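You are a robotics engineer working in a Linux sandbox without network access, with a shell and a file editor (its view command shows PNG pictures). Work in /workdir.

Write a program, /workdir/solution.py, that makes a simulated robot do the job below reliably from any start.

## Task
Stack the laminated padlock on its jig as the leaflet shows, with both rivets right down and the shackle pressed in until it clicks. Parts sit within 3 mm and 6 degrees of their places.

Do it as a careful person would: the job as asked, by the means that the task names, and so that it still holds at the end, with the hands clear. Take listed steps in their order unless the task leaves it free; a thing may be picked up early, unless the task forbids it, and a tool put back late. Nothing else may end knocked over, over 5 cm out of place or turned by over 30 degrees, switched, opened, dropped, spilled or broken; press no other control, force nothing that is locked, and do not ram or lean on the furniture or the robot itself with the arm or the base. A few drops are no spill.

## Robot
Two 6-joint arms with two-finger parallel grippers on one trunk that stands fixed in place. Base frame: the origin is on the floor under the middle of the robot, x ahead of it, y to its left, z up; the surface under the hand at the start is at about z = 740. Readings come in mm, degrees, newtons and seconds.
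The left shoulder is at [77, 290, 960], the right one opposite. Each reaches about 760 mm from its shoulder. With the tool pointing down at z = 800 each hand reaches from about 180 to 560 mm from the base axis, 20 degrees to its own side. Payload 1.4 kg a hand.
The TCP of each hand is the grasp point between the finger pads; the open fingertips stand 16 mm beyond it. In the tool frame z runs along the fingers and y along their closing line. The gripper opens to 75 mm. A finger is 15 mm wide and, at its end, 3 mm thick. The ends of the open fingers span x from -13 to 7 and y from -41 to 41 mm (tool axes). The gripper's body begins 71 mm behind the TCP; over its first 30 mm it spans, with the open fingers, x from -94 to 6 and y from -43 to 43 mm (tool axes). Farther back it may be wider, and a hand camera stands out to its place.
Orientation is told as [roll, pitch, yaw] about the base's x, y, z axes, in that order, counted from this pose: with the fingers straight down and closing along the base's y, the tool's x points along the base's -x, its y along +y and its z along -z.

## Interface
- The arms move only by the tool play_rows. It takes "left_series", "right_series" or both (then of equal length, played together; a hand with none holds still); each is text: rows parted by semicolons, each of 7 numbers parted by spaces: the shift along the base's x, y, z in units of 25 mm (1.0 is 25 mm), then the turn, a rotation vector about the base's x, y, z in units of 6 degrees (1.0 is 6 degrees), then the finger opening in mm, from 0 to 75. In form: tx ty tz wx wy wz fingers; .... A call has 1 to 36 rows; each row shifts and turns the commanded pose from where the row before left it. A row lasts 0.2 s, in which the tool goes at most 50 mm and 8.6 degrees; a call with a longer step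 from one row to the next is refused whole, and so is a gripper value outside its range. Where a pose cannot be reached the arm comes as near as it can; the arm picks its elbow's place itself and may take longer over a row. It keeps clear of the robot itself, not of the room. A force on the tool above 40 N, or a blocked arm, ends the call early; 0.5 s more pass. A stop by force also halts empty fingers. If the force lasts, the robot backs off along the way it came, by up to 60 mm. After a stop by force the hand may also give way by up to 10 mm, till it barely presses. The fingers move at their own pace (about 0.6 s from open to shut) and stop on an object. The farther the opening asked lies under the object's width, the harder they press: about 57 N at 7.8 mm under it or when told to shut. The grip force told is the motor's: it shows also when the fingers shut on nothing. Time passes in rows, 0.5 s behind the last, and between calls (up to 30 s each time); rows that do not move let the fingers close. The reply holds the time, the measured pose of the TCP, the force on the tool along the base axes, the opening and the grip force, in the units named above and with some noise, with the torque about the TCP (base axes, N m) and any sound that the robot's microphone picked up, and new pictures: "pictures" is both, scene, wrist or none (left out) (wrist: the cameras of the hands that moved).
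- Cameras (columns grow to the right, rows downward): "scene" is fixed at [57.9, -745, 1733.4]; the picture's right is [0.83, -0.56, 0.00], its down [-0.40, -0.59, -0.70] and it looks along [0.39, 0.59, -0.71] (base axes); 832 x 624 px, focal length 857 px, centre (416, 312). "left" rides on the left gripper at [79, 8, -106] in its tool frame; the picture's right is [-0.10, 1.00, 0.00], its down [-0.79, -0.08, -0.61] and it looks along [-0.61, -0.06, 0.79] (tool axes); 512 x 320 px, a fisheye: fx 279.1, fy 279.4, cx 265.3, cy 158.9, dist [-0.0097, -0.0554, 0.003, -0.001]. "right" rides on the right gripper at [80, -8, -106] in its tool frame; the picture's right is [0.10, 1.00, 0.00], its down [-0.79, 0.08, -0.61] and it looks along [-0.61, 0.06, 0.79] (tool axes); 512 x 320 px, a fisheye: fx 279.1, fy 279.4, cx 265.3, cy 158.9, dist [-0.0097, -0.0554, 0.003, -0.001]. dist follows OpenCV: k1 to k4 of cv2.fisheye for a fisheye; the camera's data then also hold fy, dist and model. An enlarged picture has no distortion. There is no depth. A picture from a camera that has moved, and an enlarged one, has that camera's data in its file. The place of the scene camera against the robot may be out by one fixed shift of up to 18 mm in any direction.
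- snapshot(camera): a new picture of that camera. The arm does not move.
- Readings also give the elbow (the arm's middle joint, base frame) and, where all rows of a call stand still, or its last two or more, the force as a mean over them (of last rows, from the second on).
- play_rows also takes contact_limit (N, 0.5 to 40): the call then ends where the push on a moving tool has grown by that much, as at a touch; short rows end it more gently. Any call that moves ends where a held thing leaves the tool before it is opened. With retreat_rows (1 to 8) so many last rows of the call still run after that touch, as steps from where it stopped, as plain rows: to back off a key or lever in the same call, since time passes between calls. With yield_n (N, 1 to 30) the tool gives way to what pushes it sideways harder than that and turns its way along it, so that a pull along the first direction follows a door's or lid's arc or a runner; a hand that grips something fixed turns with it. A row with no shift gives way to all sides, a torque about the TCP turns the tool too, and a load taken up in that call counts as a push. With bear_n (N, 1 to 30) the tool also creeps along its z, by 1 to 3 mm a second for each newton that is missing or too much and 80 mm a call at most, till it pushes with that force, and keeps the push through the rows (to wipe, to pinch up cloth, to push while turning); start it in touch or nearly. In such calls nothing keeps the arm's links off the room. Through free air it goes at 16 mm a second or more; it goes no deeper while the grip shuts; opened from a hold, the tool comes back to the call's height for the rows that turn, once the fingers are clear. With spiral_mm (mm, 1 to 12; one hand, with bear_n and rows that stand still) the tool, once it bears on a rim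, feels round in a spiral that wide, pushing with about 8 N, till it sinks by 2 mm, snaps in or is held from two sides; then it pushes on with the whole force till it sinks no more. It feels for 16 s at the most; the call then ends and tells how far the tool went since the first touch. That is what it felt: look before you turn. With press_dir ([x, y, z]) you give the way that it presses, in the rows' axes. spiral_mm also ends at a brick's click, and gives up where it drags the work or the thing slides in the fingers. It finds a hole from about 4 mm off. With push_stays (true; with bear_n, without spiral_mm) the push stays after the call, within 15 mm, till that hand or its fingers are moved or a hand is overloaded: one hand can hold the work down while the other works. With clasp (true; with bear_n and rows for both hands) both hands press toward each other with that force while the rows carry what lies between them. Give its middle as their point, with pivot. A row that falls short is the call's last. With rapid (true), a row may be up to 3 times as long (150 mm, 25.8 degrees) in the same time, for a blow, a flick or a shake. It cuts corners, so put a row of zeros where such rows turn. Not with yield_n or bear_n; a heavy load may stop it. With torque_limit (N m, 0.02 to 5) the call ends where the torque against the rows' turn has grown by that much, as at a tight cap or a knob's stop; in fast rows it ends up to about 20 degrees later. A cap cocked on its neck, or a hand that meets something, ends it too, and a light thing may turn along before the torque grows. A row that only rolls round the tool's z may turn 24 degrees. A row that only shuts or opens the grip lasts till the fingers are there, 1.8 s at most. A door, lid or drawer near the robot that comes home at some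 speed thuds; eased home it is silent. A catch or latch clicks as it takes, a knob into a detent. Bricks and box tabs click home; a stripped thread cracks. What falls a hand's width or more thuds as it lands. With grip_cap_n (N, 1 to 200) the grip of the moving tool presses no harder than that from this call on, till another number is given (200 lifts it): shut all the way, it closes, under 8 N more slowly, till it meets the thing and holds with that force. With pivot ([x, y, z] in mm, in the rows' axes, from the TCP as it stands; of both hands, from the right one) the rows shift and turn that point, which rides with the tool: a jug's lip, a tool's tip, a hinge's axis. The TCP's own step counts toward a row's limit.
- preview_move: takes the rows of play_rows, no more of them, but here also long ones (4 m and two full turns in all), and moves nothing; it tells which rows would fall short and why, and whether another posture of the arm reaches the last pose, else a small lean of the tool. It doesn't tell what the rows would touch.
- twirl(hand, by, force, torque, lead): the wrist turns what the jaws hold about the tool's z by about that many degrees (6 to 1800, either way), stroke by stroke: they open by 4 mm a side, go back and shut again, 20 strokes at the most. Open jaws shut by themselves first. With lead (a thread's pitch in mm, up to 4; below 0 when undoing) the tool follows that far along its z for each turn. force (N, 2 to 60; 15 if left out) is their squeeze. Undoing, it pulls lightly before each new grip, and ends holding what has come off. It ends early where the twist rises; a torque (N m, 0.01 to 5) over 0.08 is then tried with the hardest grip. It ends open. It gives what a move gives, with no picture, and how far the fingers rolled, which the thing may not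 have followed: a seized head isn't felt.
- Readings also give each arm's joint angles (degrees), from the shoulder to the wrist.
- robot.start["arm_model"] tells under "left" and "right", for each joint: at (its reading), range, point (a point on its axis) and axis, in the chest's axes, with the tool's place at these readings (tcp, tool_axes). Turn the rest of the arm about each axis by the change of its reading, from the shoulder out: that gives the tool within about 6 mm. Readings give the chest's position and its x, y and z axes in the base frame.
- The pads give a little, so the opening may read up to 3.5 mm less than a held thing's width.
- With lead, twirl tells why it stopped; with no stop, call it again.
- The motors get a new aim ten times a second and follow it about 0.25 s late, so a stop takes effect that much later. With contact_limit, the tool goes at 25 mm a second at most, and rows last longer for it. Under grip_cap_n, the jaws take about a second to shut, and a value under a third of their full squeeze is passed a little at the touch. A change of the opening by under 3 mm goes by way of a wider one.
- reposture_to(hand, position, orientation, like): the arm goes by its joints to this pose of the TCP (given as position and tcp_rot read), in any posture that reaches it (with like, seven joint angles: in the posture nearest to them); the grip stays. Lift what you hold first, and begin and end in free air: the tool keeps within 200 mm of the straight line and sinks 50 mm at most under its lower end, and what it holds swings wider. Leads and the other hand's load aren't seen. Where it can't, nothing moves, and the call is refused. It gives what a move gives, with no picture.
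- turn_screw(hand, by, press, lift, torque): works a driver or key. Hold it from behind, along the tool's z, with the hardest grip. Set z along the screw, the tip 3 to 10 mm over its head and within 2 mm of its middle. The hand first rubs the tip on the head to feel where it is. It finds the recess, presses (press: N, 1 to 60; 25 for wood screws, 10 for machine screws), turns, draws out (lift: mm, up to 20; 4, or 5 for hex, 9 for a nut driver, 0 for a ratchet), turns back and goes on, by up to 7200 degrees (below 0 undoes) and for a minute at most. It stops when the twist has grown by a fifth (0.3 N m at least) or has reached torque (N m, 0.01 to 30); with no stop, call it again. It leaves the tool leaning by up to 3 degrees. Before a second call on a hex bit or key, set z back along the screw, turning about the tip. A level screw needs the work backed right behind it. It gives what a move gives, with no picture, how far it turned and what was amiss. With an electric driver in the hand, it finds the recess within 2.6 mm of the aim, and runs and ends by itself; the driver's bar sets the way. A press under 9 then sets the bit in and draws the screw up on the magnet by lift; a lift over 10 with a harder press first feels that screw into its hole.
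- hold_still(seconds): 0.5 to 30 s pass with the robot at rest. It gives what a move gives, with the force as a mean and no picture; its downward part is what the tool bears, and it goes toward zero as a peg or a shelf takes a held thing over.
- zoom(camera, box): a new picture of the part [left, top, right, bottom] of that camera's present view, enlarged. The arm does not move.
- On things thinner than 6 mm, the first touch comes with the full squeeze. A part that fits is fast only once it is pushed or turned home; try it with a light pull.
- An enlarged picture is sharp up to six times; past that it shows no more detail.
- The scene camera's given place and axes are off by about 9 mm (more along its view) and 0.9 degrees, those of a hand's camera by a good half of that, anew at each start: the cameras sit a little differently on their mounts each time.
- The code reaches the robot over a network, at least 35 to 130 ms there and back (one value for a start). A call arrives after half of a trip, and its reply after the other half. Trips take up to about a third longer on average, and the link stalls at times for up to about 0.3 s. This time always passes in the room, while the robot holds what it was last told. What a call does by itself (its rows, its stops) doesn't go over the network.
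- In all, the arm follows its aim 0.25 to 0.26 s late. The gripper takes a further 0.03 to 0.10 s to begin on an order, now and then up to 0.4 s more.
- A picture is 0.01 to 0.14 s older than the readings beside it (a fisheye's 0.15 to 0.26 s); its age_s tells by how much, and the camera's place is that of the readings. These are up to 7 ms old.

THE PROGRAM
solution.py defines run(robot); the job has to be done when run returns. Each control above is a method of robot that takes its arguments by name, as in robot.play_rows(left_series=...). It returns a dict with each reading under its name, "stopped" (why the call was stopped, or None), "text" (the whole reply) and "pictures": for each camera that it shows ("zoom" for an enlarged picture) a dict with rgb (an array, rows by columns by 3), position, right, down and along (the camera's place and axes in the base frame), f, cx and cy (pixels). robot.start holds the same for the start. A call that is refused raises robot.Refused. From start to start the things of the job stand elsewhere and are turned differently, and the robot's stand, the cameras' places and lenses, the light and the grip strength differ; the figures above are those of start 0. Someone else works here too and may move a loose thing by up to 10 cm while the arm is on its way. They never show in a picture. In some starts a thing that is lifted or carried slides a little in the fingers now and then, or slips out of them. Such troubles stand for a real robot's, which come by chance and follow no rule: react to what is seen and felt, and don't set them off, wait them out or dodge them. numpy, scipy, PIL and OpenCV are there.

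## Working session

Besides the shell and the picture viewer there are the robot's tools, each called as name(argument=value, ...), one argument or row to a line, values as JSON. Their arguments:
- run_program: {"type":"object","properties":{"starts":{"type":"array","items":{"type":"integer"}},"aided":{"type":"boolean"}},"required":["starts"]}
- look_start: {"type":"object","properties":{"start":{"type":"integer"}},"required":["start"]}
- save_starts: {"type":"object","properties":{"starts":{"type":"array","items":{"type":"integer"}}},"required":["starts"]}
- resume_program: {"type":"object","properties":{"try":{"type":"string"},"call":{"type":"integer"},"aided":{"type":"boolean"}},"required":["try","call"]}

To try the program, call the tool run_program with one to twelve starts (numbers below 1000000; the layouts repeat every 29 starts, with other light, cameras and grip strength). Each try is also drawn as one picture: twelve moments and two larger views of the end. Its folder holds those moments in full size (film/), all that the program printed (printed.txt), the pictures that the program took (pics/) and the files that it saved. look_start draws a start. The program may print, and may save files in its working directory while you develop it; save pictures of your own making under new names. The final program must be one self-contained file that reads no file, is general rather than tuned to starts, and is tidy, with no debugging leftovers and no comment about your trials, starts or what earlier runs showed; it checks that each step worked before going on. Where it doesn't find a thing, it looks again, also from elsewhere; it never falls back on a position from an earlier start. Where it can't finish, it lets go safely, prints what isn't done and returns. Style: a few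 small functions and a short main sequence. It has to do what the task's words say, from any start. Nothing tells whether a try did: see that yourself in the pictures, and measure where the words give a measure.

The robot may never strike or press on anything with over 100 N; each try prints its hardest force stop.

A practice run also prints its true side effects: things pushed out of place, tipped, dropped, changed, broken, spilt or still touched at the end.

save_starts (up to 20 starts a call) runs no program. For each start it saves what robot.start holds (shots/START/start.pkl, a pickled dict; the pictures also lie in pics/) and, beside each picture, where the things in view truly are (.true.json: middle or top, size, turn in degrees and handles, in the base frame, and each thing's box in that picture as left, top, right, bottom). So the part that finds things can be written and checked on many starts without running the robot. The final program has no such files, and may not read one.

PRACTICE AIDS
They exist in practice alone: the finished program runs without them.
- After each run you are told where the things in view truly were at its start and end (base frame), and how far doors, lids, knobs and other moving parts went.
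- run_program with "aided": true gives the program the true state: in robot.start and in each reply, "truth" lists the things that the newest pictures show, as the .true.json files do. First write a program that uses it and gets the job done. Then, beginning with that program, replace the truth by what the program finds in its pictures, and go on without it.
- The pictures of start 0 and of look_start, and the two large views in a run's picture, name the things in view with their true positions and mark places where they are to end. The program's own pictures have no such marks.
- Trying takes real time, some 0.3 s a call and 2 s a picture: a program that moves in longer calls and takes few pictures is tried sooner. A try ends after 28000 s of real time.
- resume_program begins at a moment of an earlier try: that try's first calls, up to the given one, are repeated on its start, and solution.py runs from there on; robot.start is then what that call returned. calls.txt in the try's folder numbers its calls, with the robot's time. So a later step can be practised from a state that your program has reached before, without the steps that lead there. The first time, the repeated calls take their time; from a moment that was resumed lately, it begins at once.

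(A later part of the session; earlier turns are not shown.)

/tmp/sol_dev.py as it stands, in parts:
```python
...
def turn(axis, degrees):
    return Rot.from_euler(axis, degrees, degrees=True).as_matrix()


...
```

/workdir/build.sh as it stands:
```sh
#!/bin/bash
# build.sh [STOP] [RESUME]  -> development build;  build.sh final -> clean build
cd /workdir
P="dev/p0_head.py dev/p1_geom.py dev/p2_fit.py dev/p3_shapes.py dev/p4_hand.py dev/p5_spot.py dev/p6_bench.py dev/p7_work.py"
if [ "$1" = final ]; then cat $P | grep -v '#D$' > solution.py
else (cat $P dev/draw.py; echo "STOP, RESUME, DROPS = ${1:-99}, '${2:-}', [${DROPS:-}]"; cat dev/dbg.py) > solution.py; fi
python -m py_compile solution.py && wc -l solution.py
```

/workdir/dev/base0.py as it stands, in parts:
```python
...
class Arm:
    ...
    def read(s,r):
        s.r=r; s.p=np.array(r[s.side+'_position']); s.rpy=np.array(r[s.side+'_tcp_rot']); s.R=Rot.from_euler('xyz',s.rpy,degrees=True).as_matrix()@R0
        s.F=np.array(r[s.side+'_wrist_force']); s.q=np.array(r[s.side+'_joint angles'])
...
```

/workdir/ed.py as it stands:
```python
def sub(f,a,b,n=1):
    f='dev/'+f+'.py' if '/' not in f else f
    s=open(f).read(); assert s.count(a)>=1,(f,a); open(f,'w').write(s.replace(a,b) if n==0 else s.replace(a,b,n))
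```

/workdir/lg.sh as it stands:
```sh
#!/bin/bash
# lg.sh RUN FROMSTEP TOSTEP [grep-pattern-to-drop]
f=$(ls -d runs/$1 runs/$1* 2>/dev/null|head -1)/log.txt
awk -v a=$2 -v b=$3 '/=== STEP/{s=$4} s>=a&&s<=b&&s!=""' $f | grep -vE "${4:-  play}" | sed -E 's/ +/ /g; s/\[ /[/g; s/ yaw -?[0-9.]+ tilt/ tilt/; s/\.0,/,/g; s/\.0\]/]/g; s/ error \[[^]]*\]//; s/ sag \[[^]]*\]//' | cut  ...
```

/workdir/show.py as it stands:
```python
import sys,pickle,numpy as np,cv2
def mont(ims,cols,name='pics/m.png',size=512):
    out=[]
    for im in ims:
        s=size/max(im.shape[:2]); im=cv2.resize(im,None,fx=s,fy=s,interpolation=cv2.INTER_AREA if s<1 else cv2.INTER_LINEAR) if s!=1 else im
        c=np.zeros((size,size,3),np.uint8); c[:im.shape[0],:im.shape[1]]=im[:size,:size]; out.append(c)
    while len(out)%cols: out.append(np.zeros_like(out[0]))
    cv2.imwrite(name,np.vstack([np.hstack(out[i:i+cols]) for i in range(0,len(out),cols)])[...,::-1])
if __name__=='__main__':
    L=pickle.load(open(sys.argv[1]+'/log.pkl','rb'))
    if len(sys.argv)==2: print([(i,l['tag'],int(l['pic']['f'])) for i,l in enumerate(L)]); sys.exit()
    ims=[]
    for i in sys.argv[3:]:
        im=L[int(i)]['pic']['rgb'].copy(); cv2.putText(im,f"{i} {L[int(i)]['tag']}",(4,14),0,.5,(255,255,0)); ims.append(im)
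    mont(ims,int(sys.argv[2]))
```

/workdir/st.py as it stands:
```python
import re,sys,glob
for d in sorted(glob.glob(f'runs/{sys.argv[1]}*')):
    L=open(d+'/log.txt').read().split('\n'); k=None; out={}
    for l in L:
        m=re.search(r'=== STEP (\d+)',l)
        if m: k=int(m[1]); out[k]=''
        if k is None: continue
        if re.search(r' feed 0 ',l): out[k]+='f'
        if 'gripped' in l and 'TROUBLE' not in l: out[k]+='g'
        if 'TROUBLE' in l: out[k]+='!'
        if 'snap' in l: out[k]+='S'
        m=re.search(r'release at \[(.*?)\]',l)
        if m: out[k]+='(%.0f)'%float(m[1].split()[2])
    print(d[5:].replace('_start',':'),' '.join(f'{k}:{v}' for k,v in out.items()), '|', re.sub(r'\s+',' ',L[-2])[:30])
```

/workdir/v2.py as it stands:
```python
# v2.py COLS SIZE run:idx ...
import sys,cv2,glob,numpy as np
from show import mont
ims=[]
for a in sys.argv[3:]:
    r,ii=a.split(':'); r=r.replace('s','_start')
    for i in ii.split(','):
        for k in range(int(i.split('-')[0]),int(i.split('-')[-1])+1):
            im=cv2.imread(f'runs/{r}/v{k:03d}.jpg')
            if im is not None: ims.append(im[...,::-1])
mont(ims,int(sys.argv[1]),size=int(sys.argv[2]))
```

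run_program(
  starts=[10,22,6,20],
  aided=true,
)

```text
start 10: the program ran to its end; ended at 755 s after 679 calls; force stops 0; side effects: none; picture: runs/036_start10/film.png
truly, at the start (base frame, mm): keyhole plate middle [462.0, 70.0, 760.0], turned -90.0 degrees; core plate middle [462.0, 166.0, 760.0], turned -90.0 degrees; core plate middle [590.0, 70.0, 760.0], turned -90.0 degrees; core plate middle [523.0, 164.0, 760.0], turned -84.0 degrees; latch plate middle [590.0, 166.0, 760.0], turned -90.0 degrees; shackle plate middle [526.0, 70.0, 760.0], turned -90.0 degrees; lock cylinder middle [516.0, -168.0, 758.0], turned -61.0 degrees; locking bar middle [476.0, -207.0, 760.0], turned -90.0 degrees; rivet middle [476.0, -255.0, 765.0], turned -90.0 degrees; rivet middle [524.0, -255.0, 765.0], turned -90.0 degrees; shackle middle [562.0, -184.0, 780.0], turned -90.0 degrees; lock case middle [458.0, -384.0, 761.0], turned -86.0 degrees; dead bolt middle [536.0, -374.0, 757.0], turned -90.0 degrees; cover plate middle [608.0, -384.0, 759.0], turned -90.0 degrees; bolt keep middle [536.0, -458.0, 758.0], turned -90.0 degrees
truly, at the end (base frame, mm): keyhole plate middle [506.0, -47.0, 758.0], turned -90.0 degrees; core plate middle [506.0, -47.0, 763.0], turned -90.0 degrees; core plate middle [506.0, -47.0, 773.0], turned -91.0 degrees; core plate middle [506.0, -47.0, 768.0], turned -91.0 degrees; latch plate middle [506.0, -47.0, 778.0], turned -91.0 degrees; shackle plate middle [506.0, -47.0, 784.0], turned -90.0 degrees; locking bar middle [506.0, -47.0, 778.0], turned -91.0 degrees; rivet middle [496.0, -22.0, 773.0], turned -88.0 degrees; rivet middle [515.0, -72.0, 773.0], turned -89.0 degrees; shackle middle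 [506.0, -47.0, 793.0], turned -92.0 degrees; lock case middle [458.0, -384.0, 761.0], turned -86.0 degrees; dead bolt middle [536.0, -374.0, 757.0], turned -90.0 degrees; bolt keep middle [536.0, -458.0, 758.0], turned -90.0 degrees; cover plate middle [608.0, -384.0, 759.0], turned -90.0 degrees
Trying again: the latch plate is not seen where it was.
Trying again: dropped on purpose.

start 22: the program ran to its end; ended at 666 s after 556 calls; force stops 0; side effects: none; picture: runs/036_start22/film.png
truly, at the start (base frame, mm): keyhole plate middle [462.0, 70.0, 760.0], turned -90.0 degrees; core plate middle [462.0, 166.0, 760.0], turned -90.0 degrees; core plate middle [590.0, 70.0, 760.0], turned -90.0 degrees; core plate middle [526.0, 166.0, 760.0], turned -90.0 degrees; latch plate middle [590.0, 162.0, 760.0], turned -90.0 degrees; shackle plate middle [528.0, 72.0, 760.0], turned -88.0 degrees; lock cylinder middle [532.0, -176.0, 758.0], turned -79.0 degrees; locking bar middle [484.0, -171.0, 750.0], turned -110.0 degrees; rivet middle [476.0, -255.0, 765.0], turned -90.0 degrees; rivet middle [524.0, -255.0, 765.0], turned -90.0 degrees; shackle middle [562.0, -184.0, 780.0], turned -90.0 degrees; lock case middle [458.0, -384.0, 761.0], turned -86.0 degrees; dead bolt middle [536.0, -374.0, 757.0], turned -90.0 degrees; cover plate middle [608.0, -384.0, 759.0], turned -90.0 degrees
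truly, at the end (base frame, mm): keyhole plate middle [506.0, -47.0, 758.0], turned -90.0 degrees; core plate middle [506.0, -47.0, 763.0], turned -90.0 degrees; core plate middle [506.0, -47.0, 773.0], turned -90.0 degrees; core plate middle [506.0, -47.0, 768.0], turned -90.0 degrees; latch plate middle [506.0, -47.0, 778.0], turned -89.0 degrees; shackle plate middle [506.0, -47.0, 784.0], turned -90.0 degrees; locking bar middle [506.0, -47.0, 778.0], turned -90.0 degrees; rivet middle [496.0, -22.0, 773.0], turned -90.0 degrees; rivet middle [515.0, -72.0, 773.0], turned -90.0 degrees; shackle middle [506.0, -47.0, 793.0], turned 92.0 degrees; lock case middle [458.0, -384.0, 761.0], turned -86.0 degrees; dead bolt middle [536.0, -374.0, 757.0], turned -90.0 degrees; bolt keep middle [536.0, -458.0, 758.0], turned -90.0 degrees; cover plate middle [608.0, -384.0, 759.0], turned -90.0 degrees
Trying again: dropped on purpose.

start 6: the program ran to its end; ended at 681 s after 567 calls; force stops 0; side effects: none; picture: runs/036_start6/film.png
truly, at the start (base frame, mm): keyhole plate middle [464.0, 85.0, 760.0], turned -94.0 degrees; core plate middle [462.0, 166.0, 760.0], turned -90.0 degrees; core plate middle [590.0, 70.0, 760.0], turned -90.0 degrees; core plate middle [526.0, 166.0, 760.0], turned -90.0 degrees; latch plate middle [590.0, 166.0, 760.0], turned -90.0 degrees; shackle plate middle [525.0, 86.0, 760.0], turned -92.0 degrees; lock cylinder middle [531.0, -191.0, 758.0], turned -119.0 degrees; locking bar middle [574.0, -247.0, 750.0], turned -95.0 degrees; rivet middle [524.0, -255.0, 765.0], turned -90.0 degrees; shackle middle [562.0, -184.0, 780.0], turned -90.0 degrees; lock case middle [458.0, -384.0, 761.0], turned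 -86.0 degrees; dead bolt middle [536.0, -374.0, 757.0], turned -90.0 degrees; cover plate middle [608.0, -384.0, 759.0], turned -90.0 degrees; bolt keep middle [536.0, -458.0, 758.0], turned -90.0 degrees
truly, at the end (base frame, mm): keyhole plate middle [506.0, -47.0, 758.0], turned -90.0 degrees; core plate middle [506.0, -47.0, 763.0], turned -89.0 degrees; core plate middle [506.0, -47.0, 773.0], turned -90.0 degrees; core plate middle [506.0, -47.0, 768.0], turned -89.0 degrees; latch plate middle [506.0, -47.0, 778.0], turned -90.0 degrees; shackle plate middle [506.0, -47.0, 784.0], turned -90.0 degrees; rivet middle [496.0, -22.0, 773.0], turned -91.0 degrees; rivet middle [515.0, -72.0, 773.0], turned -86.0 degrees; shackle middle [506.0, -47.0, 793.0], turned 91.0 degrees; lock case middle [458.0, -384.0, 761.0], turned -86.0 degrees; dead bolt middle [536.0, -374.0, 757.0], turned -90.0 degrees; bolt keep middle [536.0, -458.0, 758.0], turned -90.0 degrees; cover plate middle [608.0, -384.0, 759.0], turned -90.0 degrees
Trying again: dropped on purpose.

start 20: the program ran to its end; ended at 995 s after 577 calls; force stops 0; side effects: none; picture: runs/036_start20/film.png
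truly, at the start (base frame, mm): keyhole plate middle [462.0, 70.0, 760.0], turned -90.0 degrees; core plate middle [462.0, 166.0, 760.0], turned -90.0 degrees; core plate middle [590.0, 70.0, 760.0], turned -90.0 degrees; core plate middle [525.0, 155.0, 760.0], turned -89.0 degrees; latch plate middle [590.0, 152.0, 760.0], turned -87.0 degrees; shackle plate middle [527.0, 75.0, 760.0], turned -92.0 degrees; lock cylinder middle [517.0, -180.0, 758.0], turned -75.0 degrees; locking bar middle [479.0, -176.0, 750.0], turned -73.0 degrees; rivet middle [476.0, -255.0, 765.0], turned -90.0 degrees; rivet middle [524.0, -255.0, 765.0], turned -90.0 degrees; shackle middle [562.0, -184.0, 780.0], turned -90.0 degrees; lock case middle [458.0, -384.0, 761.0], turned -86.0 degrees; dead bolt middle [536.0, -374.0, 757.0], turned -90.0 degrees; cover plate middle [608.0, -384.0, 759.0], turned -90.0 degrees
truly, at the end (base frame, mm): keyhole plate middle [506.0, -47.0, 758.0], turned -90.0 degrees; core plate middle [506.0, -47.0, 768.0], turned -91.0 degrees; core plate middle [506.0, -47.0, 773.0], turned -91.0 degrees; core plate middle [506.0, -47.0, 763.0], turned -90.0 degrees; latch plate middle [506.0, -47.0, 778.0], turned -91.0 degrees; shackle plate middle [506.0, -47.0, 783.0], turned -91.0 degrees; lock cylinder middle [506.0, -47.0, 771.0], turned -75.0 degrees; locking bar middle [506.0, -47.0, 778.0], turned -90.0 degrees; rivet middle [497.0, -22.0, 773.0], turned -90.0 degrees; rivet middle [515.0, -72.0, 773.0], turned -91.0 degrees; shackle middle [538.0, -133.0, 772.0], turned -90.0 degrees; lock case middle [458.0, -384.0, 761.0], turned -86.0 degrees; dead bolt middle [536.0, -374.0, 757.0], turned -90.0 degrees; cover plate middle [608.0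, -384.0, 759.0], turned -90.0 degrees; bolt keep middle [536.0, -458.0, 758.0], turned -90.0 degrees; deadlock leaflet middle [795.0, -582.0, 873.0], turned -90.0 degrees
Trying again: dropped on purpose.
Stopped: the shackle is not found. Not fitted: shackle
```

```bash
cd /workdir && python st.py 036; ./lg.sh 036_start20 10 10 "  play| refit| locate| settle|sightings|scrutinise" | head -40 | cut -c1-150
```

```text
036:10 0:gf(2) 1:gf(2) 2:gf(0) 3:gf(2) 4:gf(1) 5:!gf(1) 6:gfff(1) 7:gf(2) 8:gf(2) 9:gf(1) 10:g!gfffffff(4)S | [679] END cpu 128
036:20 0:gf(3) 1:gf(3) 2:gf(-1) 3:gf(3) 4:gf(3) 5:gf(1) 6:gf(2) 7:gf(3) 8:gf(1) 9:gf(2) 10:g! | [577] END cpu 485
036:22 0:gf(0) 1:gf(1) 2:gf(0) 3:gf(8) 4:gf(1) 5:gf(0) 6:gf(2) 7:gf(-0) 8:gf(1) 9:gf(1) 10:g!ggffffff(5)S | [556] END cpu 118
036:6 0:gf(1) 1:gf(3) 2:gf(1) 3:gf(-1) 4:gff(2) 5:gf(2) 6:gf(2) 7:gff(-0) 8:gf(2) 9:gf(2) 10:g!ggff(5)S | [567] END cpu 120
[387] === STEP 10 cpu 79 t 402.5 480.7
[387] plan shackle right direct cost 1.0 own lean 25 tool [25.00 2.34 1.21] open 54.4 foot 34.0
[389] PIC 137 overlook
[390] PIC 138 shackle at [56.50 -135.18 -2.51 2.37 0.35 0.25] TRUE [562, -184, 780] tilt 3 z [746, 813]
[392] PIC 139 shackle at [56.41 -135.17 -2.50 2.40 0.37 0.46] TRUE [562, -184, 780] tilt 3 z [746, 813]
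[395] PIC 140 shackle at [56.41 -135.17 -2.49 2.43 0.38 0.33] TRUE [562, -184, 780] tilt 3 z [746, 813]
[396] gripped 42.0 [-0.92 -0.40 -0.63 0.31 0.22 -0.02]
[401] SABOTAGE shackle
[401] TROUBLE dropped on purpose
[407] PIC 141 overlook
[408] PIC 142 shackle 0.07 [564.21 -178.18 777.98] tilt 1 TRUE [538, -133, 772] tilt 4 z [737, 806]
[409] PIC 143 shackle 0.29 [507.38 -114.37 746.20] tilt 90 TRUE [538, -133, 772] tilt 4 z [737, 806]
[410] PIC 144 shackle 0.32 [552.96 -127.19 746.20] tilt 90 TRUE [538, -133, 772] tilt 4 z [737, 806]
[411] PIC 145 shackle 0.25 [479.91 -115.46 746.20] tilt 90 TRUE [538, -133, 772] tilt 4 z [737, 806]
[413] PIC 146 overlook
[414] PIC 147 shackle 0.06 [564.04 -178.25 777.96] tilt 1 TRUE [538, -133, 772] tilt 4 z [737, 806]
[415] PIC 148 shackle 0.28 [549.26 -123.98 754.63] tilt 72 TRUE [538, -133, 772] tilt 4 z [737, 806]
[416] PIC 149 shackle 0.25 [557.00 -120.21 746.20] tilt 90 TRUE [538, -133, 772] tilt 4 z [737, 806]
[417] PIC 150 shackle 0.27 [479.82 -115.56 746.20] tilt 90 TRUE [538, -133, 772] tilt 4 z [737, 806]
[419] PIC 151 overlook
[420] PIC 152 shackle 0.07 [563.73 -178.16 777.94] tilt 1 TRUE [538, -133, 772] tilt 4 z [737, 806]
[421] PIC 153 shackle 0.24 [553.20 -131.66 752.80] tilt 90 TRUE [538, -133, 772] tilt 4 z [737, 806]
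[422] PIC 154 shackle 0.27 [555.17 -131.57 752.79] tilt 90 TRUE [538, -133, 772] tilt 4 z [737, 806]
[423] PIC 155 shackle 0.34 [554.92 -130.82 753.68] tilt 81 TRUE [538, -133, 772] tilt 4 z [737, 806]
[425] PIC 156 overlook
[426] PIC 157 shackle 0.05 [564.84 -178.15 778.00] tilt 0 TRUE [538, -133, 772] tilt 4 z [737, 806]
[427] PIC 158 shackle 0.37 [564.77 -123.93 746.20] tilt 90 TRUE [538, -133, 772] tilt 4 z [737, 806]
[428] PIC 159 shackle 0.28 [506.89 -114.29 746.20] tilt 90 TRUE [538, -133, 772] tilt 4 z [737, 806]
[429] PIC 160 shackle 0.21 [547.57 -101.47 746.20] tilt 90 TRUE [538, -133, 772] tilt 4 z [737, 806]
[431] PIC 161 overlook
[432] PIC 162 shackle 0.09 [562.80 -177.94 777.90] tilt 3 TRUE [538, -133, 772] tilt 4 z [737, 806]
[433] PIC 163 shackle 0.28 [534.31 -113.69 746.20] tilt 90 TRUE [538, -133, 772] tilt 4 z [737, 806]
[434] PIC 164 shackle 0.12 [480.62 -115.20 746.20] tilt 90 TRUE [538, -133, 772] tilt 4 z [737, 806]
[435] PIC 165 shackle 0.26 [507.33 -114.43 746.20] tilt 90 TRUE [538, -133, 772] tilt 4 z [737, 806]
[437] PIC 166 overlook
[438] PIC 167 shackle 0.07 [564.32 -178.35 777.98] tilt 1 TRUE [538, -133, 772] tilt 4 z [737, 806]
[439] PIC 168 shackle 0.30 [555.10 -125.00 746.20] tilt 90 TRUE [538, -133, 772] tilt 4 z [737, 806]
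[440] PIC 169 shackle 0.12 [558.40 -129.86 752.80] tilt 90 TRUE [538, -133, 772] tilt 4 z [737, 806]
[441] PIC 170 shackle 0.14 [559.50 -115.98 746.20] tilt 90 TRUE [538, -133, 772] tilt 4 z [737, 806]
[443] PIC 171 overlook
```

```bash
cd /workdir && python v2.py 2 500 036s20:141,143-145
```

```text
(no output)
```

View /workdir/pics/m.png

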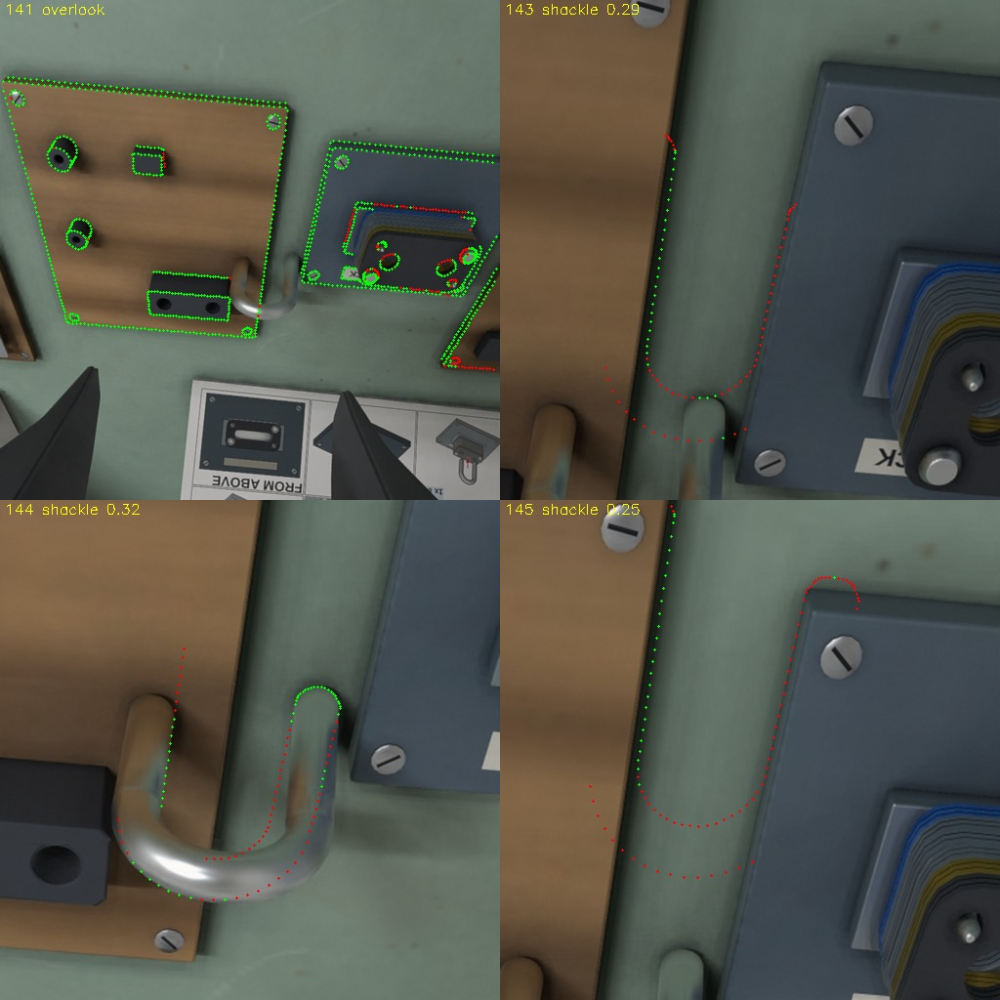

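```bash
cd /workdir && cat > /tmp/e.py <<'EOF'
from ed import sub
sub('p3_shapes', '''        if self.lying:
            return list(turn('yz', list(itertools.product((self.lying, -self.lying)[:2 - self.round], range(0, 360, step)))))
''', '''        if self.lying:
            tilts = [self.lying] if self.round else [self.lying, -self.lying, 0]
            return list(turn('yz', list(itertools.product(tilts, range(0, 360, step)))))
''')
EOF
PYTHONPATH=. python /tmp/e.py && ./build.sh && cat t25.py && OMP_NUM_THREADS=1 python t25.py 036s20:407 036s20:413 036s20:419 036s20:425 2>&1 | cut -c1-260
```

```text
1481 solution.py
# offline: find_part with the recorded close views (each candidate is looked at in the recorded close view that shows it best)
from lib import *
def case(run,pic,nxt=6):
    W=[w for w in watches(run) if w['name']=='find']; w=[w for w in W if w['pic']==pic][0]
    b,h,p,f=restore(run,w); fing=[s.at(h.T) for s in gripper_solids(75)]
    v=view_at(f,w['wide'],w['viewT']).past(fing,1.)
    closes=[]; n=w['n']
    while f.R[n][0]=='zoom' and len(closes)<nxt: f.n=n; closes.append(Hand.look(h,v.T[:3,3][None]+v.T[:3,2]*200+np.eye(3))); n+=1
    def look(pts):
        c=[x for x in closes if x.sees(pts[:-4]).mean()>.95]
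        return max(c,key=lambda x:x.f*1e-3-norm(x.pixels(pts.mean(0))-x.size/2)) if c else v
    h.look=look; SHOWN.clear(); t=time.time(); f.n=w['n']
    ok=b.find_part(h,v,p,w['middle'],w['seats']); del h.look
    tr=min([x for x in true_things(f) if x['name']==p.name] or [dict(centre=[0,0,0],tilt=0)],key=lambda x:norm(np.array(x['centre'])-apply(p.T,p.middle)))
    print(run,pic,p.name,ok,'%.0fs'%(time.time()-t),[s[2][-4:] for s in SHOWN],apply(p.T,p.middle).round(),'tilt %.0f'%tilt_of(p.T),'true',tr['centre'],tr['tilt'],flush=True)
    if not SHOWN: return draw(v,[])
    s=max(SHOWN,key=lambda s:s[2][-4:]); return draw(s[0],s[1],s[2])
if __name__=='__main__':
    ims=[]
    for a in sys.argv[1:]:
        r,ii=a.split(':')
        for i in ii.split(','): ims.append(case(r.replace('s','_start'),int(i)))
    mont(ims,4,size=420)
Traceback (most recent call last):
  File "/workdir/t25.py", line 22, in <module>
    for i in ii.split(','): ims.append(case(r.replace('s','_start'),int(i)))
                                       ~~~~^^^^^^^^^^^^^^^^^^^^^^^^^^^^^^^^
  File "/workdir/t25.py", line 4, in case
    W=[w for w in watches(run) if w['name']=='find']; w=[w for w in W if w['pic']==pic][0]
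                                                        ~~~~~~~~~~~~~~~~~~~~~~~~~~~~~~~^^^
IndexError: list index out of range
```

```bash
cd /workdir && OMP_NUM_THREADS=1 python t25.py 036s20:142,147,152,157 2>&1 | cut -c1-260
```

```text
036_start20 142 shackle True 17s ['0.07', '0.57', '0.29', '0.23'] [ 539. -129.  770.] tilt 4 true [538.0, -133.0, 772.0] 4
036_start20 147 shackle True 18s ['0.06', '0.28', '0.51', '0.27'] [ 539. -129.  770.] tilt 4 true [538.0, -133.0, 772.0] 4
036_start20 152 shackle True 16s ['0.07', '0.61', '0.33', '0.36'] [ 539. -129.  770.] tilt 4 true [538.0, -133.0, 772.0] 4
036_start20 157 shackle False 16s ['0.05', '0.37', '0.28', '0.21'] [ 540. -128.  847.] tilt 3 true [538.0, -133.0, 772.0] 4
```

```bash
cd /workdir && ./build.sh final && awk '{n=length($0); if(n>120)a++; if(n>130)b++; if(n>140)c++} END{print a,b,c}' solution.py; python -m pyflakes solution.py 2>&1 | head; python - <<'EOF'
import ast,re,collections
src=open('solution.py').read(); t=ast.parse(src)
defs=[n for n in ast.walk(t) if isinstance(n,ast.FunctionDef)]
print(len(defs),'functions; longest',sorted([(n.end_lineno-n.lineno+1,n.name) for n in defs])[-8:])
for n in defs:
    if len(re.findall(r'\b'+n.name+r'\b',src))<2 and not n.name.startswith('__'): print('unused',n.name)
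for m in re.findall(r'^([A-Z_, ]+) =',src,re.M):
    for k in m.split(', '):
        if len(re.findall(r'\b'+k+r'\b',src))<2: print('unused',k)
attrs=collections.Counter(n.attr for n in ast.walk(t) if isinstance(n,ast.Attribute) and isinstance(n.ctx,ast.Load))
for n in ast.walk(t):
    if isinstance(n,ast.Attribute) and isinstance(n.ctx,ast.Store) and not attrs[n.attr]: print('unread',n.attr)
print('no doc:',[n.name for n in defs if not ast.get_docstring(n)])
EOF
```

```text
1365 solution.py
69 31 10
python3.13: No module named pyflakes
171 functions; longest [(17, 'feed'), (17, 'outline_matches'), (17, 'plan_grasp'), (17, 'sightings'), (20, 'fit'), (21, 'pick'), (22, 'find_part'), (24, 'guesses')]
unused     T
unused     D
unused         P
unused     P
unused         C
unused         M
unused         C
unused         T
unused             R
unused             T
unused         T
unused             T
unused         J
unused             P
unused         T
unused         T
no doc: ['require', 'pose', 'turn', 'apply', 'unit', 'raised', 'yaw_of', 'tilt_of', 'angle_between', 'disc', 'lifted', 'prism', 'lines', 'loop', 'ring', 'upright', 'camera_of', 'doubled', 'bands', 'best', 'leading', 'joined', 'placed', 'behind', 'below', 'front', 'back', 'block', 'shaft', 'can', 'fingers', 'gripper_solids', 'board', 'make_jig', 'make_plate_tray', 'make_parts_tray', 'make_plate', 'make_plates', 'make_cylinder', 'make_bar', 'make_rivet', 'bodies_of', 'box_about', 'run', '__init__', 'at', 'gap', '__init__', 'pixels', 'sees', 'sample', 'project', 'edges', 'edges', 'edges', 'edges', 'one', '__init__', 'bodies', 'corners', '__init__', 'T', 'reading_at', 'note', 'clicked', 'carry', 'within_reach', 'miss', 'fingers_to', 'likeliest', '__init__', 'near', 'park', 'side_of', '__init__', 'seat', 'height',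 'tool', 'line']
```

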